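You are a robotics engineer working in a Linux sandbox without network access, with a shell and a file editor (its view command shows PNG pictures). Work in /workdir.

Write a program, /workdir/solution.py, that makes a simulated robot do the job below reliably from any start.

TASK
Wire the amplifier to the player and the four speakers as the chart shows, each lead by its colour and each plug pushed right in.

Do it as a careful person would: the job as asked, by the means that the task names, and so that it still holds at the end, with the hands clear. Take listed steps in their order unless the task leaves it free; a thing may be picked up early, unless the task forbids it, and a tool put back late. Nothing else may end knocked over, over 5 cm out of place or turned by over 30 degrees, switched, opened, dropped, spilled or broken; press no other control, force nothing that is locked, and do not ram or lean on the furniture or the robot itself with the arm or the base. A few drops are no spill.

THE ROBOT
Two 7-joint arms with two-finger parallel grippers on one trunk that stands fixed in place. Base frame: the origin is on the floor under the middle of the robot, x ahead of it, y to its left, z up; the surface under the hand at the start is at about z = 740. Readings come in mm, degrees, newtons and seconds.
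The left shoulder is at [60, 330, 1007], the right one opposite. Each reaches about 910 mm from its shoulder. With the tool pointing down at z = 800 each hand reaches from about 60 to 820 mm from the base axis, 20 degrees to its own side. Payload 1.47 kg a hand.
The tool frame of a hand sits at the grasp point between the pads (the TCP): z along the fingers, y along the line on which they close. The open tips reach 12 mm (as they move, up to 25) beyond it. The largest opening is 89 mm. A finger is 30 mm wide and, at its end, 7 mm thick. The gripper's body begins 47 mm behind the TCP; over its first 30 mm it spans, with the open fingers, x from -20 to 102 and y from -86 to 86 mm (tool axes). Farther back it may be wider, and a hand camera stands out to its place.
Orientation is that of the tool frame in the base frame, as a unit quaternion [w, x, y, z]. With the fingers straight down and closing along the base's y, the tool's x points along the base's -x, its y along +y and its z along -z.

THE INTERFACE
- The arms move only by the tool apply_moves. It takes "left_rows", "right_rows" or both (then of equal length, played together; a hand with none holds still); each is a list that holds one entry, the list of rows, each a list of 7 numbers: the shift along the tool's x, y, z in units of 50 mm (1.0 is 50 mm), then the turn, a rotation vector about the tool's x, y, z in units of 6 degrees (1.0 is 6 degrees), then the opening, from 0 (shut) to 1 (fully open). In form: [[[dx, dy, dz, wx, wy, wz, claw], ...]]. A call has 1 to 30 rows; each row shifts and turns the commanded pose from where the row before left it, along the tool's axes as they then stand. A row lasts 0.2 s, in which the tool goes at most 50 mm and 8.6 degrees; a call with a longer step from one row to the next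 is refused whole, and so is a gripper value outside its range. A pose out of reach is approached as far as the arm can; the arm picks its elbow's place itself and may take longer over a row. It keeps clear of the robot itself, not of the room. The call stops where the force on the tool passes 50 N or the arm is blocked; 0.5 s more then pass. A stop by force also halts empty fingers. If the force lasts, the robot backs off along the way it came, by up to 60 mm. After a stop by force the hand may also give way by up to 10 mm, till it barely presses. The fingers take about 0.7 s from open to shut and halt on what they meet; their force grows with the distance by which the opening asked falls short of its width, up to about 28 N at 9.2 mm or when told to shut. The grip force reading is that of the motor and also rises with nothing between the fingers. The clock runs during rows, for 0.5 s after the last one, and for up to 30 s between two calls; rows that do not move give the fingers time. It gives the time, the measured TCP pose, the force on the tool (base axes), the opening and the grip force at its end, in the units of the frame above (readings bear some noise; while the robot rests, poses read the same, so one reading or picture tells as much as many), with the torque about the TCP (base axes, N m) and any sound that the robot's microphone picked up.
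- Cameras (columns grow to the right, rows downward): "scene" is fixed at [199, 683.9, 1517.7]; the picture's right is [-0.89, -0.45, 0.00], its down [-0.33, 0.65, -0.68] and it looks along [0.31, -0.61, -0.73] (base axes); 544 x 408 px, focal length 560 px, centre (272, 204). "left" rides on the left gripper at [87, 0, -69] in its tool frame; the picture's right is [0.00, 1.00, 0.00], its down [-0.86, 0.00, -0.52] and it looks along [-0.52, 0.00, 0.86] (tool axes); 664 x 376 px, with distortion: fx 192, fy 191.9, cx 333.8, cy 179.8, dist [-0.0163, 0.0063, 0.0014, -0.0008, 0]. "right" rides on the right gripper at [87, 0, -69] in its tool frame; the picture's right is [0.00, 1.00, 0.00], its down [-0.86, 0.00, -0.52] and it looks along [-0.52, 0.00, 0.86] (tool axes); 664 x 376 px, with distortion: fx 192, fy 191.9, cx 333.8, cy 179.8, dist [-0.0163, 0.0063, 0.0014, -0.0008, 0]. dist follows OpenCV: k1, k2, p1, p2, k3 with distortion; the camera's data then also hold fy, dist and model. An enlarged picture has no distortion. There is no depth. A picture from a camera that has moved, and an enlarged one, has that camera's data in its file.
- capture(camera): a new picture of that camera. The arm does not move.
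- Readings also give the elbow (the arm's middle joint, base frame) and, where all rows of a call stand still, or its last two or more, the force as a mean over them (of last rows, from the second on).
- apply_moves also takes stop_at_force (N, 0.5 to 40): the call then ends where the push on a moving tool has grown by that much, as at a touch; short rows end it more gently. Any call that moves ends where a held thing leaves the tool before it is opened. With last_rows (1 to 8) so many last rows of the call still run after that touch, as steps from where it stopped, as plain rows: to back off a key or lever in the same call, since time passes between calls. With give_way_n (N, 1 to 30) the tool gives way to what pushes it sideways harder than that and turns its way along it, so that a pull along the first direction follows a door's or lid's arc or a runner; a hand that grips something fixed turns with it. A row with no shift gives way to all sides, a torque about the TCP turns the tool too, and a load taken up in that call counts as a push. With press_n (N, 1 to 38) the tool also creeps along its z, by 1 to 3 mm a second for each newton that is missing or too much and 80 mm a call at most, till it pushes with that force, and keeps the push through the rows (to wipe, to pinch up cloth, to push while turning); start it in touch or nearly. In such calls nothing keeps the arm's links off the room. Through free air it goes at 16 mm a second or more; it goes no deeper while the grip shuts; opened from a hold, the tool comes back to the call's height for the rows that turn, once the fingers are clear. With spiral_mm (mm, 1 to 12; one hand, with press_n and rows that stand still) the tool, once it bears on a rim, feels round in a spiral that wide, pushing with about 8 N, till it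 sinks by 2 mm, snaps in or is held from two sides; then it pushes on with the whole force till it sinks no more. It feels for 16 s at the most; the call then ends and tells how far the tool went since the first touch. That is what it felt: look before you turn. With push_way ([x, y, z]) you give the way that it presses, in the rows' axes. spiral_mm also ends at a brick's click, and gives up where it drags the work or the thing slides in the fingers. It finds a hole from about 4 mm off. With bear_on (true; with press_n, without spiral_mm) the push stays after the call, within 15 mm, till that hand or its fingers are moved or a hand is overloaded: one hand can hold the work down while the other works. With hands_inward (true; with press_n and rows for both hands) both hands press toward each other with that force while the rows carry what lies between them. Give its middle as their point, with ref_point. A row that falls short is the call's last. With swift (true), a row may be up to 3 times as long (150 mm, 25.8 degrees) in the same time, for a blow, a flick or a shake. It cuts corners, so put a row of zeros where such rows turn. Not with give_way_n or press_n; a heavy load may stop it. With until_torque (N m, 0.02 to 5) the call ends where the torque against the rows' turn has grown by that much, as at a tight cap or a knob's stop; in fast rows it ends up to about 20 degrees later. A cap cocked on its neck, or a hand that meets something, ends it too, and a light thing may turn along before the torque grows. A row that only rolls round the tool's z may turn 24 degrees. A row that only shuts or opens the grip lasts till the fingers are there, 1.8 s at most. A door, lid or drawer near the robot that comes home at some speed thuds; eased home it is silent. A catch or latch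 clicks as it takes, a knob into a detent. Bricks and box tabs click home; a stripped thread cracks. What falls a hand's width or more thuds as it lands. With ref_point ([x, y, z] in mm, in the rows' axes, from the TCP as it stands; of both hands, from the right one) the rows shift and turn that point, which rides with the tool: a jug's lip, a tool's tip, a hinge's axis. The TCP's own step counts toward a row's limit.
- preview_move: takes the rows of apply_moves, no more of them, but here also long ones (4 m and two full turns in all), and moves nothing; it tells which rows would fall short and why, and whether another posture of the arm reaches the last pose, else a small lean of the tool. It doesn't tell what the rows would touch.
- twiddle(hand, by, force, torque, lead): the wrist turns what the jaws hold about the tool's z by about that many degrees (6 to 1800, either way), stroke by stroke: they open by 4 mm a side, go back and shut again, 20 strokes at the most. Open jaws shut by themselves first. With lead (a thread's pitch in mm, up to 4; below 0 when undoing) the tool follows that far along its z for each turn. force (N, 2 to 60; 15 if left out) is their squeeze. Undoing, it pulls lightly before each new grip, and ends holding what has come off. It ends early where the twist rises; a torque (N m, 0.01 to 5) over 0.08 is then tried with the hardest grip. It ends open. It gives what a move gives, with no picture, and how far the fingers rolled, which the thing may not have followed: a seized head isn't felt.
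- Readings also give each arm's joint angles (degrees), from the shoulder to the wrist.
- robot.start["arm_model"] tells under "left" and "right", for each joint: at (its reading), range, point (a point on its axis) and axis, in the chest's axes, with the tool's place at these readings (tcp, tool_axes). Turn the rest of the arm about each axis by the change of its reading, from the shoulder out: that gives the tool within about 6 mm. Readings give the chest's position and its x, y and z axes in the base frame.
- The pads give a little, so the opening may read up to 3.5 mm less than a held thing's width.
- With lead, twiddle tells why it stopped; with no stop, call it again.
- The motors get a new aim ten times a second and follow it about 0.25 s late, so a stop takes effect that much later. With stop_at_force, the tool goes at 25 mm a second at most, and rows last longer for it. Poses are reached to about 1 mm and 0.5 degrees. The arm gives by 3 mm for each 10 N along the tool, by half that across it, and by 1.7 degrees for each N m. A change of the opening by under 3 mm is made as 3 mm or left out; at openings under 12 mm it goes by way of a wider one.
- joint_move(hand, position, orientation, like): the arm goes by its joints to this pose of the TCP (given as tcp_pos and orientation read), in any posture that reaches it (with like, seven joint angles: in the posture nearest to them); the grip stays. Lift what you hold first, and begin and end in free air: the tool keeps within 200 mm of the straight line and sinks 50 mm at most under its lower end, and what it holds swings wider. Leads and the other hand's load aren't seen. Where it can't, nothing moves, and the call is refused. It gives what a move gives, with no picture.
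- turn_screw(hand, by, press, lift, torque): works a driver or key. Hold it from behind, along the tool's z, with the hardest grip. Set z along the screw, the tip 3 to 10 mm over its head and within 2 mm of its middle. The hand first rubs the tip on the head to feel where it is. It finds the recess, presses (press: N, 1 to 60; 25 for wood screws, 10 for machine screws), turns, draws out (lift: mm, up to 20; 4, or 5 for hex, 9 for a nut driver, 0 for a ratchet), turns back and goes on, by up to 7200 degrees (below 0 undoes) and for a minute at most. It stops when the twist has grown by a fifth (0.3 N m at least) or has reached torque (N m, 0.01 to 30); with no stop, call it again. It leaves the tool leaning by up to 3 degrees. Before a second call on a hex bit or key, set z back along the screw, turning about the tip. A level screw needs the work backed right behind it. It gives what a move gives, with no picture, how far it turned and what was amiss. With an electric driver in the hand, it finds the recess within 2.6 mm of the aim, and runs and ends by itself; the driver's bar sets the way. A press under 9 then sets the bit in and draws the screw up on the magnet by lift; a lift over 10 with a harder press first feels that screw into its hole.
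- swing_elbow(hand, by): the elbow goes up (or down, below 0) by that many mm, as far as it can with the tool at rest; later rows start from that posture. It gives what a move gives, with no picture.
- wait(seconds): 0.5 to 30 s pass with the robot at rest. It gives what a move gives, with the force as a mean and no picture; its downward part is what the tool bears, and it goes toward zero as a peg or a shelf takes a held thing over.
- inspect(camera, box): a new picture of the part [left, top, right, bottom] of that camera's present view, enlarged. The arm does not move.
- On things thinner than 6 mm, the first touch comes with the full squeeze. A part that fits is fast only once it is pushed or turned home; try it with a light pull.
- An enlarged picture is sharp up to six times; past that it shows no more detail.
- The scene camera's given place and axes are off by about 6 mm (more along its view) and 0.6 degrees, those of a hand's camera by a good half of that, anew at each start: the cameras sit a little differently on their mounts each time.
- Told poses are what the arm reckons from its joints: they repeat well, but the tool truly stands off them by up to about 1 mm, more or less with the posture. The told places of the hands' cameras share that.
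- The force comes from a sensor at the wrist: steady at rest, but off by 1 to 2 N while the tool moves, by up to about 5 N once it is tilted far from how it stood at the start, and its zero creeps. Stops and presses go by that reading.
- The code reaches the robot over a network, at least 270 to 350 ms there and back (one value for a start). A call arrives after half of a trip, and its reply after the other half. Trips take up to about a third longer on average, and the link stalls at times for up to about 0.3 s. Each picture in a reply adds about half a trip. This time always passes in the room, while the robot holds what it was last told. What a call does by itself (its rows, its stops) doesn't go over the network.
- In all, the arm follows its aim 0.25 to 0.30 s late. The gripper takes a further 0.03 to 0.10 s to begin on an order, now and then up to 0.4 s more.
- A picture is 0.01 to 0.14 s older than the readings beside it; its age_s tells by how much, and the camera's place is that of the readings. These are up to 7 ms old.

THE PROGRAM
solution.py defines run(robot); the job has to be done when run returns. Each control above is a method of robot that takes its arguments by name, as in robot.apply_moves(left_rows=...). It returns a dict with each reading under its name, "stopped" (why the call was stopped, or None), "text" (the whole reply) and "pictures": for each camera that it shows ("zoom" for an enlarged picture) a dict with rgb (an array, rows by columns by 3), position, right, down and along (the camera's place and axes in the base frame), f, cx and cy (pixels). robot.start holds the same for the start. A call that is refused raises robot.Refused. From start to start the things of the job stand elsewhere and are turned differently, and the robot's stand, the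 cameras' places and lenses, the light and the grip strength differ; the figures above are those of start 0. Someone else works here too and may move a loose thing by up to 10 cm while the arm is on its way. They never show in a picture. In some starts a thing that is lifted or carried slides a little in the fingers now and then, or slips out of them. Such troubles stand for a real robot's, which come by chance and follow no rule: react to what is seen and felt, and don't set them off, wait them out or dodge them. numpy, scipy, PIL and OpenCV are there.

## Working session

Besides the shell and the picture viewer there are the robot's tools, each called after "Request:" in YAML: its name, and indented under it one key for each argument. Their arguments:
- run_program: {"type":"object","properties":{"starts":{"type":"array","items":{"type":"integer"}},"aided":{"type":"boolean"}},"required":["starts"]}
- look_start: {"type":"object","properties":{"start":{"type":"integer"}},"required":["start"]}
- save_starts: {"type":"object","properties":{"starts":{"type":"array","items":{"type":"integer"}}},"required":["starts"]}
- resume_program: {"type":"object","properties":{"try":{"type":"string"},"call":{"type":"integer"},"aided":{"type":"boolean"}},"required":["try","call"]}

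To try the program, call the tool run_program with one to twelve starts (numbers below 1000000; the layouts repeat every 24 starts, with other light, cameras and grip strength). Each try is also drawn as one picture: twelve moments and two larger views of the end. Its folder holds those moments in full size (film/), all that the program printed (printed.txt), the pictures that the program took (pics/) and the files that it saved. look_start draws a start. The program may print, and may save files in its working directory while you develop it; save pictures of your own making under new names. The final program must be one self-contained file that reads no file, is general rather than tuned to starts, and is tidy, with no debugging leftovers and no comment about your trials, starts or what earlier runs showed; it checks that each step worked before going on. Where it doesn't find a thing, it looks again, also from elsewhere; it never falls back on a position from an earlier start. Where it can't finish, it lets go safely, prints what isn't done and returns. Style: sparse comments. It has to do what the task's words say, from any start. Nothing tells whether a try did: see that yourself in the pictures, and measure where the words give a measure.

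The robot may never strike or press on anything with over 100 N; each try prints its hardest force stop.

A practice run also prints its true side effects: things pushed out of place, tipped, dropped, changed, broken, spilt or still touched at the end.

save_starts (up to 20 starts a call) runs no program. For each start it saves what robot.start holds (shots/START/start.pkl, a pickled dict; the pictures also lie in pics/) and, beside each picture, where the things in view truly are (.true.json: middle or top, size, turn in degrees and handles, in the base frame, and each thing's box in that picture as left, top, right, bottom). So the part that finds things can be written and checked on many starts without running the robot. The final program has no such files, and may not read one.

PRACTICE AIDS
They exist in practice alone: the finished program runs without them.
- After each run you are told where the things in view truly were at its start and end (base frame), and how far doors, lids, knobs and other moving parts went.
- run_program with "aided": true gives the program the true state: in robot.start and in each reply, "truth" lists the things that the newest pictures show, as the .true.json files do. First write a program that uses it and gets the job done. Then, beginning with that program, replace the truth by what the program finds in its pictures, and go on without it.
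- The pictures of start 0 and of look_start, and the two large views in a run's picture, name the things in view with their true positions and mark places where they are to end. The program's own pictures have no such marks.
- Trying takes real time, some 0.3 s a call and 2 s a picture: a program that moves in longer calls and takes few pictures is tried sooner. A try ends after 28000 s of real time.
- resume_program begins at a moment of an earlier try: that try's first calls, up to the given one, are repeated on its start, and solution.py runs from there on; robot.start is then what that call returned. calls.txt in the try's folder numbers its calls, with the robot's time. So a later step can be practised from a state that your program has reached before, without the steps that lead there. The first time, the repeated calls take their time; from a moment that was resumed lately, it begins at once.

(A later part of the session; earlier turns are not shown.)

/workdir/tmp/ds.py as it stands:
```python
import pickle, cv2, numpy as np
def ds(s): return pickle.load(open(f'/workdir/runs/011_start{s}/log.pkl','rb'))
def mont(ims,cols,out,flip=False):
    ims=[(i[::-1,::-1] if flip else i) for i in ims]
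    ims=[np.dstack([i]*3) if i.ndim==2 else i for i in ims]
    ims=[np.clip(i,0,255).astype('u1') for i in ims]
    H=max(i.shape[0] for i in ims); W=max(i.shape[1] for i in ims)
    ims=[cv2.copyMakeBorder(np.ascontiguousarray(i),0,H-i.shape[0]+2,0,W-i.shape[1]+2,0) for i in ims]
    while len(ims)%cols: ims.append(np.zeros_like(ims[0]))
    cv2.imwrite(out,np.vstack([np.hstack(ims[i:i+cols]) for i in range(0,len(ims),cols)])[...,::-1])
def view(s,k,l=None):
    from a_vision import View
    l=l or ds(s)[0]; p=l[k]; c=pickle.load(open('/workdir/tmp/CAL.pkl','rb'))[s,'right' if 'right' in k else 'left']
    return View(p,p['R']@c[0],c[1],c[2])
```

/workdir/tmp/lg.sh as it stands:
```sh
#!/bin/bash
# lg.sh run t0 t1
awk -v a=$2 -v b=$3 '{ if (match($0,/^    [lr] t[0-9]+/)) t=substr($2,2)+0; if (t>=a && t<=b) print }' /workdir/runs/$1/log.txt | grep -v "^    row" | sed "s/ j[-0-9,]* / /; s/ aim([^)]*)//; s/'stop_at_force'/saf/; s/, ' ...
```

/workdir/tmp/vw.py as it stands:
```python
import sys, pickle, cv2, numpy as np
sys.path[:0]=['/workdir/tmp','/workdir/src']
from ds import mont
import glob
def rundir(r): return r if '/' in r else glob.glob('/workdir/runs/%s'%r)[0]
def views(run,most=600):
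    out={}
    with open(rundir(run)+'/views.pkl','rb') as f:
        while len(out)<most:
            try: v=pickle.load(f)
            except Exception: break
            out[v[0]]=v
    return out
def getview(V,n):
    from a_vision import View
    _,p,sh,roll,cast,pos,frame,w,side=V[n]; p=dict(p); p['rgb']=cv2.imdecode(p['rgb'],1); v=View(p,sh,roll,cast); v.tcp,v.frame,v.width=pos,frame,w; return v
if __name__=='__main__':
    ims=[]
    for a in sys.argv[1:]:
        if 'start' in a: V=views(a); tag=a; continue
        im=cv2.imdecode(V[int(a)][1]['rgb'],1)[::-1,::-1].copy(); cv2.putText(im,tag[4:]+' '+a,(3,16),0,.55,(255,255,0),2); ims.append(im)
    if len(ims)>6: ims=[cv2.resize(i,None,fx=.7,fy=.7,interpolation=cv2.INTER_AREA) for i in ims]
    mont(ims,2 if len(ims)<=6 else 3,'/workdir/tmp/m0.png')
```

```bash
cd /workdir; python tmp/sm.py '037_*' | cut -c1-250 | grep -v "SPIRAL.*R(T,[-0-9.]*)$" | sed 's/((.*),[-0-9.]*,[-0-9.]*,0\.[0-9]*) g/ g/'; grep -c snared runs/037_*/log.txt; cat runs/037_*/log.txt | grep stirred | awk '{print $3}' | sort -n | tail -12 | tr '\n' ' '
```

```text
== 037_start127
   cal0.61 cal0.27 slid:FL push:AMP push:FL push:RR
  [344] red S v43  g4.0 l (92.1,0.00,0,29,0,23) () z2.50
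  [719] yellow S TUG1.93/135.0 pull(-1.35,(285.4,-160.1,742.0))
  [1329] purple S v187  g0.00 l (104.0,0.00,0,12,0,23) (direct) z0.00 h20.3/11.2 s-1.80 d8.4 d13.6 R(T,-0.20)............ END [1436] 12
   attempts 19 lay 5
== 037_start128
   cal0.59 cal0.61 slid:FL push:AMP push:FL push:FR push:RR
  [557] white S TUG0.24/25.0 pull(0.54,(438.0,378.6,742.0))
  [806] green S v106  g1.75 l (192.8,0.00,0,-16,0,18) () z0.00 !!a finger landed on something(v106) R(F,None) R(F,None)
  [987] green S v136  g0.00 l (243.7,0.00,0,12,0,23) (direct) z0.00 h20.3/11.3 s3.2 LAY1.12 !!the plug has shifted in the fingers(v139) R(F,None)
  [1067] green S v148  g0.29 l (4.5,0.00,0,12,0,18) (direct) z0.05 h20.3/11.3 s2.60 d4.1 SPIRAL5.4 d7.0 d24.6 R(F,None) !!the green plug did not stay in(v152) R(F,None)
  [1171] green SSSSSSS v167  g13.8 l (291.4,15.0,0,39,5.5,18) (crowded) z11.60 TUG13.4/225.0 !!no free stretch of the green cable shows(v168) R(F,None)
  [1245] green S v177  g13.3 l (291.6,15.0,0,39,5.5,18) (crowded) z11.10 TUG15.4/220.0 !!no free stretch of the green cable shows(v178) R(F,None)
  [1274] green S v187  g14.6 l (290.8,15.0,0,39,5.5,23) (crowded) z12.49 TUG14.3/225.0 !!no free stretch of the green cable shows(v188) R(F,None)
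  [1302] green S v197  g14.1 l (291.1,15.0,0,39,5.5,18) (crowded) z11.91 TUG14.4/225.0 !!no free stretch of the green cable shows(v198) R(F,None)
  [1331] green S v207  g14.4 l (290.8,15.0,0,39,5.5,23) (crowded) z12.29 TUG13.0/220.0 !!no free stretch of the green cable shows(v208) R(F,None)
  [1359] green S v217  g13.5 l (291.6,15.0,0,39,5.5,18) (crowded) z11.29 TUG14.2/225.0 !!no free stretch of the green cable shows(v218) R(F,None)
  [1388] green S v227  g14.1 l (291.1,15.0,0,39,5.5,23) (crowded) z12.00 TUG13.9/220.0 !!no free stretch of the green cable shows(v228) R(F,None)
  [1415] green S v237  g13.7 l (291.4,15.0,0,39,5.5,18) (crowded) z11.52 TUG14.8/225.0 !!no free stretch of the green cable shows(v238) R(F,None)
  [1445] green S v247  g14.3 l (290.9,15.0,0,39,5.5,23) (crowded) z12.17 TUG13.2/220.0 !!no free stretch of the green cable shows(v248) R(F,None)
  [1528] purple S v265  g0.08 l (151.0,0.00,0,12,0,23) (direct) z0.00 h20.3/11.3 <left the tool> !!the left hand was held up(v265) R(F,None) R(F,None)
  [1590] purple S TUG0.32/20.0 pull(-0.91,(404.2,-110.7,742.0))
  [1762] purple S v302  g0.10 r (-276.5,0.00,0,12,0,23) (direct) z0.00 h21.8/12.0 s-1.60 d8.9 d10.7 d18.4 R(T,-0.20)...........
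  [1897] green S v327  g14.4 l (290.2,15.0,0,39,5.5,23) (crowded) z12.62 TUG20.2/30.0 !!no free stretch of the green cable shows(v328) R(F,None)
  [1930] green S v337  g14.0 l (290.2,15.0,0,39,5.5,23) (crowded) z12.19 TUG14.1/225.0 !!no free stretch of the green cable shows(v338) R(F,None)
  [1960] green S v347  g15.2 l (289.3,15.0,0,39,5.5,23) (crowded) z13.45 TUG13.6/225.0 !!no free stretch of the green cable shows(v348) R(F,None)
  [1988] green S v357  g15.0 l (289.5,15.0,0,39,5.5,23) (crowded) z13.23 TUG13.8/225.0 !!no free stretch of the green cable shows(v358) R(F,None)
  [2018] green S v367  g15.6 l (289.1,15.0,0,39,5.5,23) (crowded) z13.81 TUG14.4/225.0 !!no free stretch of the green cable shows(v368) R(F,None)
  [2046] green S v377  g13.6 l (290.4,15.0,0,39,5.5,23) (crowded) z11.83 TUG15.0/220.0 !!no free stretch of the green cable shows(v378) R(F,None)
  [2076] green S v387  g14.3 l (290.0,15.0,0,39,5.5,23) (crowded) z12.49 TUG13.8/225.0 !!no free stretch of the green cable shows(v388) R(F,None)
  [2106] green S v397  g14.4 l (290.0,15.0,0,39,5.5,23) (crowded) z12.60 TUG13.5/220.0 !!no free stretch of the green cable shows(v398) R(F,None)
  [2135] green S v407  g14.4 l (290.0,15.0,0,39,5.5,23) (crowded) z12.63 TUG14.2/225.0 !!no free stretch of the green cable shows(v408) R(F,None)
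  [2162] green S v417  g14.2 l (289.8,15.0,0,39,5.5,23) (crowded) z12.44 TUG14.0/225.0 !!no free stretch of the green cable shows(v418) R(F,None)
  [2190] green S v427  g13.2 l (290.6,15.0,0,39,5.5,23) (crowded) z11.38 TUG13.4/220.0 !!no free stretch of the green cable shows(v428) R(F,None)
  [2221] green S v437  g14.6 l (289.9,15.0,0,39,5.5,23) (crowded) z12.86 TUG13.9/225.0 !!no free stretch of the green cable shows(v438) R(F,None)
  [2251] green S v447  g13.8 l (290.1,15.0,0,39,5.5,23) (crowded) z11.99 TUG13.4/225.0 !!no free stretch of the green cable shows(v448) R(F,None)
  [2279] green S v457  g14.2 l (290.0,15.0,0,39,5.5,23) (crowded) z12.45 TUG13.1/225.0 !!no free stretch of the green cable shows(v458) R(F,None) R(T,-0.20)..........
  [2356] green S v481  g14.2 l (290.2,15.0,0,39,5.5,23) (crowded) z12.45 TUG13.9/220.0 !!no free stretch of the green cable shows(v482) R(F,None)
  [2393] green S v491  g14.1 l (289.9,15.0,0,39,5.5,23) (crowded) z12.33 TUG13.7/220.0 !!no free stretch of the green cable shows(v492) R(F,None)
  [2422] green S v501  g13.6 l (290.2,15.0,0,39,5.5,23) (crowded) z11.79 TUG14.7/220.0 !!no free stretch of the green cable shows(v502) R(F,None)
  [2452] green S v511  g14.6 l (289.6,15.0,0,39,5.5,23) (crowded) z12.80 TUG13.7/225.0 !!no free stretch of the green cable shows(v512) R(F,None)
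  [2481] green S v521  g14.3 l (289.7,15.0,0,39,5.5,23) (crowded) z12.53 TUG13.7/225.0 !!no free stretch of the green cable shows(v522) R(F,None)
  [2511] green S v531  g15.1 l (289.2,15.0,0,39,5.5,23) (crowded) z13.27 TUG13.8/225.0 !!no free stretch of the green cable shows(v532) R(F,None)
  [2539] green S v541  g14.7 l (289.6,15.0,0,39,5.5,23) (crowded) z12.89 TUG13.9/225.0 !!no free stretch of the green cable shows(v542) R(F,None)
  [2567] green S v551  g14.8 l (289.4,15.0,0,39,5.5,23) (crowded) z12.97 TUG13.4/225.0 !!no free stretch of the green cable shows(v552) R(F,None)
  [2597] green S v561  g14.4 l (289.9,15.0,0,39,5.5,23) (crowded) z12.62 TUG14.2/220.0 !!no free stretch of the green cable shows(v562) R(F,None)
  [2627] green S v571  g14.0 l (289.9,15.0,0,39,5.5,23) (crowded) z12.20 TUG13.1/220.0 !!no free stretch of the green cable shows(v572) R(F,None)
  [2655] green S v581  g14.9 l (289.5,15.0,0,39,5.5,23) (crowded) z13.16 TUG12.9/225.0 !!no free stretch of the green cable shows(v582) R(F,None)
  [2683] green S v591  g14.7 l (289.7,15.0,0,39,5.5,23) (crowded) z12.91 TUG14.8/225.0 !!no free stretch of the green cable shows(v592) R(F,None)
  [2712] green S v601  g14.6 l (289.7,15.0,0,39,5.5,23) (crowded) z12.84 TUG12.9/225.0 !!no free stretch of the green cable shows(v602) R(F,None)
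  [2742] green S v611  g14.5 l (289.9,15.0,0,39,5.5,23) (crowded) z12.67 TUG13.4/225.0 !!no free stretch of the green cable shows(v612) R(F,None) R(T,0.00).......... !!Not done: the green lead is not plugged into 
   attempts 58 lay 5
== 037_start129
   cal0.70 cal0.34 push:AMP push:FL push:RL push:PLA push:FR
  [1261] purple S v176  g0.00 l (95.1,0.00,0,12,0,23) (direct) z0.00 h20.8/11.5 s-0.60 d10.3 d15.1 R(T,0.00)............ END [1368] 12
   attempts 19 lay 7
== 037_start130
   cal0.36 cal0.47 slid:FL push:AMP push:FL push:PLA push:FR push:RR
  [774] white S v105 ((287.7,107.7,745.5),-106.6,-1.89,0.59) !!the white plug does not show as a loose one(v105) R(F,None)
  [1126] purple S v158  g0.00 l (97.0,0.00,0,12,0,23) (direct) z0.00 h20.9/11.2 s-2.80 d1.01 SPIRAL9.3 d13.9 R(T,0.20)............ END [1236] 12
   attempts 16 lay 3
== 037_start131
   cal0.48 cal0.32 push:AMP push:FL push:RL push:PLA push:RR
  [572] white S v82  g2.33 l (117.9,13.6,0,16,0,18) (crowded,covered) z0.98 !!the fingers closed to 0.0 mm(v82) R(F,None) R(F,None)
  [629] white S v94  g3.3 l (116.9,0.00,0,3,0,23) (crowded,covered) z2.00 !!the fingers closed to 10.5 mm(v94) R(F,None) R(F,None)
  [685] white S TUG0.52/65.0 pull(-0.34,(322.1,237.8,742.0))
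  [948] white S v147 ((397.5,255.1,748.1),104.4,-15.1,1.02) g1.41 l (104.4,-15.0,0,12,0,23) (direct,crowded) z0.51 h22.3/11.2 LAY0.61 push:PLA
  [1288] purple S v196  g0.00 l (97.6,0.00,0,12,0,23) (direct) z0.00 h20.4/11.2 s-1.20 d8.0 d13.7 R(T,0.20)............ END [1399] 12
   attempts 20 lay 5
== 037_start132
   cal0.20 cal0.68 cal0.26 push:AMP push:FL push:PLA push:RR
  [270] red S v30  g8.2 l (96.0,0.00,-14,12,0,18) (direct) z6.97
  [326] red S v38  g1.22 l (85.6,0.00,-9,8,0,18) (direct) z0.32 !!the fingers closed to 10.0 mm(v38) R(F,None) R(F,None)
  [1025] purple S v146  g1.61 l (143.8,0.00,0,-8,0,18) () z0.00 h21.1/11.2 LAY0.59 <left the tool> !!the left hand was held up(v146) R(F,None) R(F,None)
  [1098] purple S TUG1.40/20.0 pull(-0.91,(294.6,11.0,742.0)) !!a finger landed on something(v157) R(F,None) R(F,None)
  [1270] purple S v187  g0.62 r (40.4,0.00,0,8,0,18) (direct) z0.29 h21.2/11.6 s-1.60 d1.13 SPIRAL6.8 d6.9 d10.6 R(F,3.8) R(T,-0.20)............ END [1433] 12
   attempts 19 lay 4
== 037_start133
   cal0.48 cal0.56 push:AMP push:FL push:RL push:PLA push:FR
  [736] yellow SS v96  g3.4 l (185.4,0.00,0,16,0,23) (crowded,covered) z1.85 <left the tool> h26.7/11.6 LAY1.73 !!the left hand was held up(v96) R(F,None)
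  [828] yellow S TUG4.9/20.0 !!no free stretch of the yellow cable shows(v105) R(F,None)
  [914] yellow S v122  g1.99 r (-178.2,0.00,0,8,0,23) (direct,crowded) z0.70 h22.6/11.6 s0.80 d9.7 d11.8 d17.6 R(T,0.00) slid:RL <CAUGHT(508.6,329.8,842.3)(-0.10,-0.50,0.10)> push:RL
  [1047] white S v135  g1.89 l (268.5,0.00,0,39,5.5,18) () z0.00 h19.9/2.80 LAY0.54 push:FR
  [1522] purple S v195  g0.00 l (93.1,0.00,0,12,0,23) (direct) z0.00 h20.6/11.6 s-0.20 d8.9 d14.9 R(T,0.00)............ END [1635] 12
   attempts 20 lay 7
== 037_start134
   cal0.29 cal0.62 push:AMP push:RL push:FR
  [671] yellow S v91  g0.00 r (28.3,0.00,0,12,0,23) (direct) z0.00 h20.2/11.7 s-2.20 d5.3 d8.0 d12.8 R(F,3.8) R(T,-0.20)
  [987] green S v134  g0.00 l (208.8,0.00,0,12,0,23) (direct) z0.00 h20.1/11.2 LAY3.7 !!the left hand was held up(v136) R(F,None)
  [1101] green S TUG0.75/40.0 pull(-0.67,(290.3,288.7,742.0)) <out of reach>
  [1161] green S v152  g0.24 l (41.5,0.00,0,12,0,23) (direct) z0.01 h20.6/11.2 s-0.00 d5.4 d9.8 d12.3 R(F,4.0) R(T,0.20)
  [1353] purple S v175  g0.00 l (95.1,0.00,0,12,0,23) (direct) z0.00 h20.8/11.2 s-0.80 d9.3 d14.5 R(T,-0.20)............ END [1460] 12
   attempts 18 lay 5
== 037_start135
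   cal0.53 cal0.13 cal-0.00 cal0.29 slid:FL push:AMP push:FL push:RL push:PLA push:FR
  [428] red S v49  g0.00 l (51.2,0.00,0,12,0,23) (direct) z0.00 h20.9/11.2 s-1.80 d0.24 SPIRAL6.8 d7.3 d13.0 R(F,1.20)
  [505] yellow S TUG0.84/55.0 pull(0.18,(277.0,-117.7,742.0))
  [747] yellow S v92  g0.01 l (60.6,0.00,0,12,0,23) (direct) z0.01 h19.8/11.2 s-1.60 d0.12 SPIRAL4.1 d4.3 d4.9 R(F,11.4) R(F,13.2) R(F,14.6) R(F,14.6) !!the yellow plug will not go right in(v107) R(F,14.2) R(F,14.4)
  [967] yellow SSSSSSS !!the yellow plug is not where it was(v133) R(F,14.2) R(F,14.4) R(F,14.6) R(F,14.6) !!the yellow plug will not go right in(v147)
  [1090] yellow SSSSSSS !!the yellow plug is not where it was(v158) R(F,14.2) R(F,14.6) R(F,14.8) R(F,14.8) !!the yellow plug will not go right in(v172)
  [1209] yellow SSSSSSS TUG0.54/65.0 pull(-0.22,(309.7,50.5,742.0)) [1237] REFUSED it found no way there; nothing moved
  [1887] purple S v275  g0.00 l (98.6,0.00,0,12,0,23) (direct) z0.00 h20.6/11.2 s-1.60 d8.7 d13.5 R(T,0.20)............ END [1995] 12
   attempts 23 lay 6
== 037_start136
   cal0.78 cal0.25 cal0.67 push:AMP push:FL push:RL push:PLA push:FR push:RR
  [1100] purple S v143  g0.00 l (108.8,0.00,0,12,0,23) (direct) z0.00 h20.8/11.2 s-0.00 d9.9 d14.5 R(T,-0.20)............ END [1212] 12
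   attempts 15 lay 3
== 037_start137
   cal0.63 cal0.58 push:AMP push:FL push:RL push:FR push:PLA
  [747] green S push:FL
  [1009] purple S v134  g0.06 l (97.5,0.00,0,12,0,23) (direct) z0.00 h20.9/11.2 s-0.00 d8.8 d14.5 R(T,0.20)............ END [1129] 12
   attempts 14 lay 1
== 037_start139
   cal0.60 cal0.58 push:AMP push:RL push:PLA push:FR push:RR
  [1087] purple SSSS TUG3.1/225.0 pull(2.82,(348.5,-446.4,742.0)) !!the fingers closed to 0.0 mm(v159) R(F,None) R(F,None)
  [1161] purple S TUG3.3/225.0 pull(2.84,(342.4,-447.6,742.0))
  [1295] purple S v188  g0.35 l (87.5,0.00,0,12,0,23) (direct) z0.00 h21.1/11.3 s-1.40 d8.0 d10.7 d16.1 R(T,0.20)............ END [1420] 12
   attempts 20 lay 6
runs/037_start127/log.txt:1
runs/037_start128/log.txt:1
runs/037_start129/log.txt:0
runs/037_start130/log.txt:0
runs/037_start131/log.txt:0
runs/037_start132/log.txt:0
runs/037_start133/log.txt:0
runs/037_start134/log.txt:0
runs/037_start135/log.txt:1
runs/037_start136/log.txt:0
runs/037_start137/log.txt:0
runs/037_start139/log.txt:2
0.70 0.83 0.90 0.90 1.39 1.46 2.17 2.42 3.5 3.6 4.0 4.2 
```

```bash
cd /workdir && tmp/lg.sh 037_start128 1060 1165 190 | grep -v "row (" | head -60; python tmp/vw.py 037_start128 139 145 149 152 167 168
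```

```text
    l t1062 n9 yaw360/0/0 at(558.0,420.5,877.8) F(0.40,0.00,-0.30) T(-0.02,0.03,-0.01) w23.7  
    view 142
[1061] gap green -2.60 0.64 0.00 ring (-0.93,-0.85,0.00) 0.42
[1061] RESULT green (FL,0.00) False None
    l t1065 n9 yaw338/22/0 at(495.1,72.3,1060.1) F(0.30,0.90,-0.10) T(-0.14,0.04,-0.05) w88.8  
    view 143
    view 144
    l t1068 n5 yaw348/-10/0 at(465.8,185.0,960.3) F(0.40,0.00,-0.50) T(-0.01,0.07,0.00) w88.8  
    view 145
[1067] search green (((400.8,239.5),4.0,1.03))
    l t1071 n6 yaw360/15/0 at(540.2,421.3,970.3) F(0.30,0.70,-0.20) T(-0.12,0.03,-0.04) w88.8  
    view 146
[1070] locate FL (584.4,421.3,-0.36) 0.95
[1070] grip 0.16 left (4.0,0.00,0,12,0,23) (direct) z0.00
    l t1073 n3 yaw360/0/0 at(419.9,420.6,969.5) F(0.30,-0.20,-0.60) T(-0.01,0.05,0.00) w88.8  
    l t1079 n0 yaw4/0/-0 at(360.6,325.7,970.2) F(0.20,0.40,-0.40) T(-0.07,0.03,0.00) w88.8 JM 
    l t1080 n3 yaw4/0/0 at(413.9,326.1,877.3) F(-0.10,0.50,-0.50) T(-0.10,-0.01,0.01) w30.4  
    view 147
    l t1083 n3 yaw4/0/0 at(467.9,244.2,877.6) F(0.20,0.90,-0.40) T(-0.15,0.00,-0.01) w30.4  
    view 148
[1082] measure green (400.8,239.5,746.0) (404.8,239.5,746.0) ((401.5,239.7,743.7),4.2,-1.75,0.73)
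[1082] grip 0.29 left (4.5,0.00,0,12,0,18) (direct) z0.05
    l t1086 n2 yaw5/0/0 at(388.3,239.0,878.0) F(0.10,0.50,-0.40) T(-0.10,0.02,0.00) w17.7  
    l t1090 n18 yaw5/0/0 at(388.4,238.9,787.5) F(0.00,0.70,-0.30) T(-0.11,0.00,0.00) w17.7 {saf: 5} 
    l t1093 n8 yaw5/0/0 at(389.1,239.1,766.2) F(0.00,0.40,-0.20) T(-0.08,-0.01,-0.01) w17.7 {saf: 4} 
    l t1094 n1 yaw5/0/0 at(389.1,239.1,766.3) F(-0.30,0.60,0.00) T(-0.10,-0.05,0.00) w11.3  
[1094] held (-12.1,-0.00,20.3) 11.3
    l t1098 n14 yaw5/0/0 at(388.3,238.8,834.8) F(-0.20,0.20,-0.70) T(-0.03,-0.05,-0.01) w11.3 {saf: 4.5} 
    l t1104 n46 yaw-0/0/0 at(476.5,358.2,835.3) F(0.00,0.50,-0.50) T(-0.09,-0.01,0.00) w11.3 {saf: 4.5} 
    l t1108 n46 yaw-0/0/0 at(523.0,421.5,834.6) F(0.00,-0.90,-0.60) T(-0.07,0.02,-0.03) w11.3 {saf: 4.5} 
    l t1111 n7 yaw-0/0/0 at(531.2,421.6,805.7) F(0.20,-0.10,-0.20) T(-0.13,0.04,-0.02) w11.3 {saf: 4.5} 
    view 149
[1110] sight (-1.69,-0.70,0.00) 0.45 slip 2.60 0.73
    l t1113 n2 yaw-0/0/0 at(537.4,420.7,805.0) F(-0.20,-0.30,0.10) T(-0.10,-0.01,-0.02) w11.3  
    l t1115 n10 yaw-0/0/0 at(545.3,420.4,805.2) F(-7.6,0.20,1.60) T(-0.16,0.04,-0.01) w11.3 {'press_n': 10} 
[1115] depth 4.1
    l t1116 n1 yaw-0/-0/-0 at(539.5,420.9,805.0) F(0.00,-0.20,-0.30) T(-0.11,0.00,-0.01) w11.3  
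    l t1134 n5 yaw-0/-0/-0 at(546.6,419.0,810.7) F(-9.2,2.90,0.20) T(-0.05,0.11,0.10) w11.3 {'press_n': 12, 'spiral_mm': 5} ['the left tool went since the first touch: [1.1, -1.7, 5.7]']
[1134] spiral 5.4
    l t1137 n9 yaw0/-1/0 at(548.1,419.0,806.7) F(-19.3,2.20,-2.70) T(-0.10,0.25,0.06) w11.3 {'press_n': 20, 'give_way_n': 1.5, 'ref_point': [-12.050242573397655, -0.0, 20.29999999999995]} 
[1137] depth 7.0 -0.12
    l t1140 n9 yaw-1/-0/0 at(564.1,419.2,807.2) F(-19.1,1.90,-3.4) T(-0.06,0.25,0.08) w11.3 {'press_n': 26, 'give_way_n': 1.5, 'ref_point': [-12.050242573397655, -0.0, 20.29999999999995]} 
[1139] depth 24.6 4.9
    l t1142 n6 yaw-1/5/-0 at(563.2,419.0,810.5) F(-1.60,1.10,-0.90) T(-0.13,-0.04,-0.01) w11.3 {'press_n': 1, 'give_way_n': 1} 
    l t1143 n1 yaw-1/7/-1 at(563.3,418.9,810.6) F(-0.10,0.60,-0.50) T(-0.12,-0.04,-0.01) w23.9  
    l t1147 n14 yaw-1/7/-1 at(563.3,418.5,878.7) F(0.10,0.90,-0.70) T(-0.13,0.01,-0.02) w23.9 {saf: 2.5} 
    view 150
    l t1149 n1 yaw-1/7/-1 at(563.5,418.5,878.2) F(0.00,1.10,-0.70) T(-0.16,-0.02,-0.03) w88.8  
    view 151
[1148] stirred 0.04
    view 152
[1148] gap green -2.40 0.71 0.03 ring (1.07,1.66,0.00) 0.47
[1148] RESULT green (FL,0.00) False None
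!! Setback: the green plug did not stay in
    l t1153 n9 yaw0/22/0 at(495.3,73.4,1061.2) F(0.60,1.40,-0.50) T(-0.20,0.03,-0.07) w88.8  
    view 153
    view 154
    l t1156 n4 yaw0/0/0 at(419.8,73.5,1061.1) F(-0.20,0.80,0.00) T(-0.12,-0.04,0.00) w88.8  
    l t1161 n0 yaw360/0/-0 at(360.1,420.7,970.4) F(0.00,0.70,-0.40) T(-0.11,-0.01,-0.01) w88.8 JM 
    l t1164 n5 yaw360/0/0 at(555.1,423.1,877.7) F(0.10,0.60,-0.30) T(-0.08,0.01,-0.01) w23.7  
```

View /workdir/tmp/m0.png

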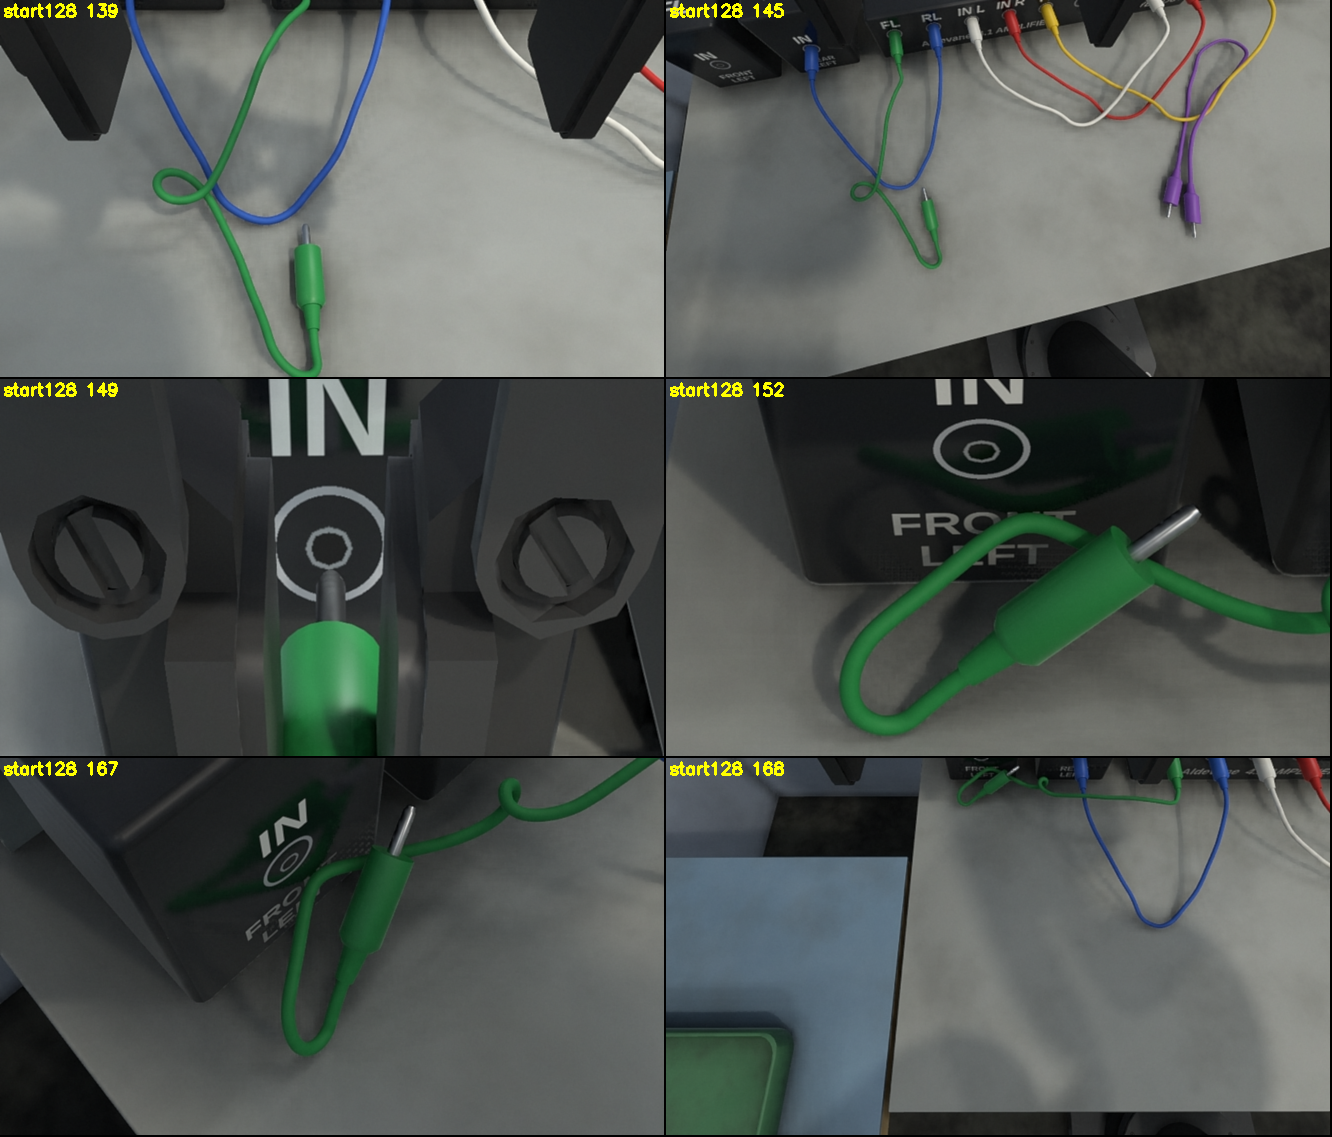

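```bash
cd /workdir && wc -l src/*.py && cat src/b_hand.py
```

```text
  527 src/a_vision.py
  263 src/b_hand.py
  838 src/c_job.py
   28 src/z_dbg.py
 1656 total


# ------------------------------------------------------------------- hands

FULL_OPENING = 88.9
HOVER_Z = TABLE + 138


class Setback(Exception):
    """A step did not work; the caller lets go, looks again and tries anew."""


class Snag(Setback):
    """A move was cut short."""


def tool_frame(yaw, pitch=0.0, roll=0.0):
    """Fingers down, the camera behind; a held plug points along yaw and pitch."""
    return Rotation.from_euler("ZYX", [yaw, -pitch, roll], degrees=True).as_matrix() * [-1, 1, -1]


def finger_reach(opening):
    """How far the fingertips stand beyond the TCP."""
    return np.sqrt(55 ** 2 - (opening / 2 - 9) ** 2) - 30


@lru_cache(None)
def hand_outline(opening):
    """Points on the outside of the fingers, their links, the body and the camera, in the tool frame."""
    finger, link = opening / 2 + 13, 52.5 + 0.41 * opening
    parts = [box((-16, 0, 16), (-finger, finger), (20, -15)), box((-25, 0, 25), (-50, 0, 50), [-45]),
             box([-57], (-18, 18), [-80]), box((80, 112), (-22, 22), [-58])]
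    parts += [box((-10, 10), (-y, y), [z]) for y, z in np.linspace((finger, -18), (link, -37), 7)]
    return np.vstack(parts)


class Hand:
    """One arm. Its yaw is not wrapped, as the wrist has a little under one turn of travel."""

    def __init__(self, robot, side):
        self.robot, self.side, self.sign = robot, side, 1 if side == "left" else -1
        self.reply = robot.start
        self.shoulder = np.add(robot.start["chest position"], robot.start["arm_model"][side]["point"][0])
        self.lens = robot.start["pictures"][side]
        self.mount = (self.frame.T @ (self.lens["position"] - self.pos),
                      self.frame.T @ np.array([self.lens[k] for k in ("right", "down", "along")]).T)
        self.shift, self.skew, self.cast = np.zeros(3), (0, 0, 0), (1, 1, 1)
        self.opening, self.idle_force = FULL_OPENING, self.reading("ft_force")
        self.unreached = []
        self.resume()

    def reading(self, name):
        return np.array(self.reply[f"{self.side}_{name}"])

    @property
    def pos(self):
        return self.reading("tcp_pos")

    @property
    def frame(self):
        return Rotation.from_quat(np.roll(self.reading("orientation"), -1)).as_matrix()

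    @property
    def width(self):
        return float(self.reading("grip_width"))

    def resume(self):
        """Go on from where the tool really is."""
        self.aim, self.aim_frame = self.pos, self.frame
        rough = self.bearing(self.pos) + self.sign * (self.reading("joint angles")[6] + 180)
        yaw, dip, self.roll = Rotation.from_matrix(self.frame * [-1, 1, -1]).as_euler("ZYX", degrees=True)
        self.yaw, self.pitch = rough + wrap(yaw - rough), -dip

    def bearing(self, pos):
        return yaw_of(pos - self.shoulder)

    def wrist(self, pos, yaw):
        """The last joint's angle at this pose, were the elbow straight up."""
        return self.sign * (yaw - self.bearing(pos)) - 180

    def strain(self, pos, yaw):
        """0 for an easy pose, 1 at the limit of the arm's stretch or of its wrist."""
        reach = np.linalg.norm((pos - self.shoulder)[:2])
        stretch = max((reach - 560) / 130, min((265 - reach) / 100, 0.6), 0)
        refusals = sum(np.linalg.norm((pos - p)[:2]) < 60 and abs(yaw - a) < 90 for p, a in self.unreached)
        return stretch + max(abs(self.wrist(pos, yaw)) - 180, 0) / 33 + 0.6 * refusals

    def settle(self):
        """Rows are steps from the last aim, which is not told: keep its estimate near the readings."""
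        miss = self.pos - self.aim
        turn = Rotation.from_matrix(self.aim_frame.T @ self.frame).as_rotvec()
        self.aim = self.aim + miss * (1.0 if np.linalg.norm(miss) > 2 else 0.4)
        share = 1.0 if np.degrees(np.linalg.norm(turn)) > 1 else 0.3
        self.aim_frame = self.aim_frame @ Rotation.from_rotvec(share * turn).as_matrix()

    def play(self, rows, **options):
        """Run rows; False if they were cut short."""
        for first in range(0, len(rows), 30):
            self.reply = self.robot.apply_moves(**{f"{self.side}_rows": [rows[first:first + 30]]}, **options)
            trace(self, rows, options)  # DBG
            if "out of reach" in self.reply["text"]:
                self.unreached.append((self.aim, self.yaw))
            cut_short = bool(self.reply["stopped"]) or "out of reach" in self.reply["text"]
            if cut_short or "press_n" in options:
                self.resume()
                return not cut_short
        if np.any(np.array(rows)[:, :6]) and np.linalg.norm(self.reading("ft_force")) < 3:
            self.settle()
        return True

    def move(self, pos=None, yaw=None, pitch=None, roll=None, opening=None, step=45.0, **options):
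        """Go in a straight line, step mm a row. False if the move was cut short."""
        pos = self.aim if pos is None else np.array(pos, float)
        present = self.yaw, self.pitch, self.roll
        angles = np.array([old if new is None else new for old, new in zip(present, (yaw, pitch, roll))])
        self.opening = self.opening if opening is None else opening
        turn = angles - present
        count = int(max(1, np.ceil(np.linalg.norm(pos - self.aim) / step), np.ceil(np.linalg.norm(turn) / 7)))
        rows, shift, frame = [], (pos - self.aim) / count, self.aim_frame
        for i in range(count - 1, -1, -1):
            ahead = tool_frame(*(angles - turn * i / count))
            spin = Rotation.from_matrix(frame.T @ ahead).as_rotvec(degrees=True)
            rows.append(np.r_[frame.T @ shift / 50, spin / 6, self.opening / FULL_OPENING].tolist())
            frame = ahead
        self.aim, self.aim_frame, (self.yaw, self.pitch, self.roll) = pos, frame, angles
        return self.play(rows, **options)

    def go(self, *target, **options):
        if not self.move(*target, **options):
            raise Snag(f"the {self.side} hand was held up")

    def feel(self, *target, force=3.5, **options):
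        """A slow move that ends at a touch: for all moves among the things."""
        self.go(*target, step=5, stop_at_force=force, **options)

    def stay(self, rows=1, opening=None, **options):
        self.opening = self.opening if opening is None else opening
        return self.play([[0.0] * 6 + [self.opening / FULL_OPENING]] * rows, **options)

    def give_slack(self):
        """Go a little way with whatever pulls on the hand."""
        pull = (self.reading("ft_force") - self.idle_force) * (1, 1, 0)
        self.move(self.aim + 18 * pull / max(np.linalg.norm(pull), 0.8), step=5, stop_at_force=4)

    def withdraw(self):
        """Rise from among the things. A cable caught on a finger drops off when slack, or as the fingers spread."""
        if self.aim[2] > HOVER_Z - 4:
            return
        for opening in (35, 50, 70, FULL_OPENING, FULL_OPENING):
            if self.move([*self.aim[:2], HOVER_Z], step=5, stop_at_force=2.5):
                break
            note("CAUGHT", self.pos, self.reading("ft_force") - self.idle_force)  # DBG
            self.give_slack()
            self.stay(opening=max(opening, self.opening))

    def trails_lead(self):
        """Whether a lead hangs on a finger: it then moves as the fingers spread."""
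        views = []
        for opening in (24, FULL_OPENING):
            if abs(self.width - opening) > 14:
                self.stay(opening=opening)
            views.append(self.look(self.pos + box((-50, 40), (-75, 75), [45]) @ self.frame.T))
            for side in (1, -1):
                finger = box((-18, 18), (self.width / 2 - 2, self.width / 2 + 14), (28, -30))
                link = box((-18, 18), (self.width / 2 + 42,), (-20, -50))
                views[-1].hide(self.pos + np.vstack([finger, link]) * (1, side, 1) @ self.frame.T)
        note("stirred", 1000 * stirred(*views))  # DBG
        return stirred(*views) > 0.004

    def leave(self):
        """Withdraw after letting go, and put back down a lead that comes along."""
        low = self.aim[2]
        self.withdraw()
        for tries in range(5):
            if not self.trails_lead():
                return
            if tries:
                self.give_slack()
                self.stay(opening=36)
                self.move([*self.aim[:2], low + 3], step=5, stop_at_force=2.5)
                self.withdraw()

    def set_posture(self, pos, yaw):
        """Well back from the things, lean the elbow the way that gives the wrist more travel.
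        This also keeps the shoulder's first and third joints out of line."""
        lean = 1 if self.sign * yaw > 180 else -1
        joints = self.reading("joint angles")
        if abs(yaw - self.yaw) < 140 and lean * joints[1] < -20 and 25 < joints[2] < 140 and joints[0] > -160:
            return
        station = np.array([360, np.clip(pos[1], *(self.shoulder[1] + (-300, 300))), TABLE + 230])
        yaw = self.easy_yaw(station, yaw)
        self.move([min(self.aim[0], 420), self.aim[1], max(self.aim[2], TABLE + 210)], pitch=0, roll=0)
        like = [-self.sign * self.bearing(station) - 80, -40 * lean, 80, 135, 40 * lean, 65,
                self.wrist(station, yaw) - 28 * lean]
        try:
            self.reply = self.robot.joint_move(
                hand=self.side, position=station.tolist(), like=[float(v) for v in like],
                orientation=np.roll(Rotation.from_matrix(tool_frame(yaw)).as_quat(), 1).tolist())
        except self.robot.Refused as refusal:
            note("REFUSED", refusal)  # DBG
            self.go(station, yaw, 0, 0)
        self.resume()
        trace(self, [], "JM")  # DBG

    def travel(self, pos, yaw, pitch=0.0, opening=None):
        """Take the empty hand over the tops of the things to a pose."""
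        self.withdraw()
        self.set_posture(pos, yaw)
        self.go(pos, yaw, pitch, 0, opening)
        self.idle_force = self.reading("ft_force")

    def easy_yaw(self, pos, yaw):
        """The nearest yaw that leaves the wrist off its stops."""
        middle = self.bearing(pos) + 180 * self.sign
        return float(np.clip(yaw, middle - 188, middle + 188))

    def forward_yaw(self, pos):
        """An easy yaw that faces the devices."""
        options = [self.easy_yaw(pos, turn) for turn in (0, 360 * self.sign)]
        return min(options, key=lambda yaw: max(abs(wrap(yaw)), 22) + abs(yaw - self.yaw) / 100)

    def park(self):
        pos = self.shoulder + [310, 150 * self.sign, 30]
        if np.linalg.norm(self.aim - pos) > 40:
            self.withdraw()
            self.move(pos, self.easy_yaw(pos, self.yaw), 0, 0)

    def picture(self, points):
        """An enlarged picture that takes in these points."""
        seen = ((np.array(points) - self.pos) @ self.frame - self.mount[0] - self.shift) @ self.mount[1]
        uv = self.lens["f"] * seen[:, :2] / np.maximum(seen[:, 2:], 20) + (self.lens["cx"], self.lens["cy"])
        whole = np.array(self.lens["rgb"].shape[1::-1])
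        uv = np.clip(uv, 0, whole)
        size = whole * np.clip((np.ptp(uv, axis=0) / whole).max(), 1 / 6, 1)
        corner = np.clip((uv.min(0) + uv.max(0) - size) / 2, 0, whole - size)
        return self.robot.inspect(camera=self.side, box=[int(v) for v in (*corner, *(corner + size))])["pictures"]["zoom"]

    def look(self, points):
        picture = self.picture(points)
        keep(self, picture)  # DBG
        return View(picture, self.frame @ self.shift, self.skew, self.cast)

    def calibrate(self):
        """Find the camera's true place from the open fingers, seen against the table."""
        fits = []
        for x, y in ((335, 130), (310, 220), (350, 40), (290, 100), (370, 180)):
            pos = np.array([x, y * self.sign + 60, TABLE + 165])
            self.travel(pos, self.forward_yaw(pos), -26, FULL_OPENING)
            around = self.pos + box((-28, 28), (-62, 62), (0, 18)) @ self.frame.T
            fits.append(fit_camera(self.picture(around), self.pos, self.frame, self.width))
            note("calibrated", self.side, fits[-1])  # DBG
            if fits[-1][3] > 0.25:
                break
        self.shift, self.skew, self.cast, _ = max(fits, key=lambda fit: fit[3])

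    def between_fingers(self, view):
        """A test of whether points show through the gap between the fingers."""
        eye, frame, pos, half = (view.origin - self.pos) @ self.frame, self.frame, self.pos, self.width / 2

        def visible(points):
            sight = (points - pos) @ frame - eye
            return np.abs(eye[1] + sight[..., 1] * (-15 - eye[0]) / sight[..., 0]) < half - 0.8
        return visible
```

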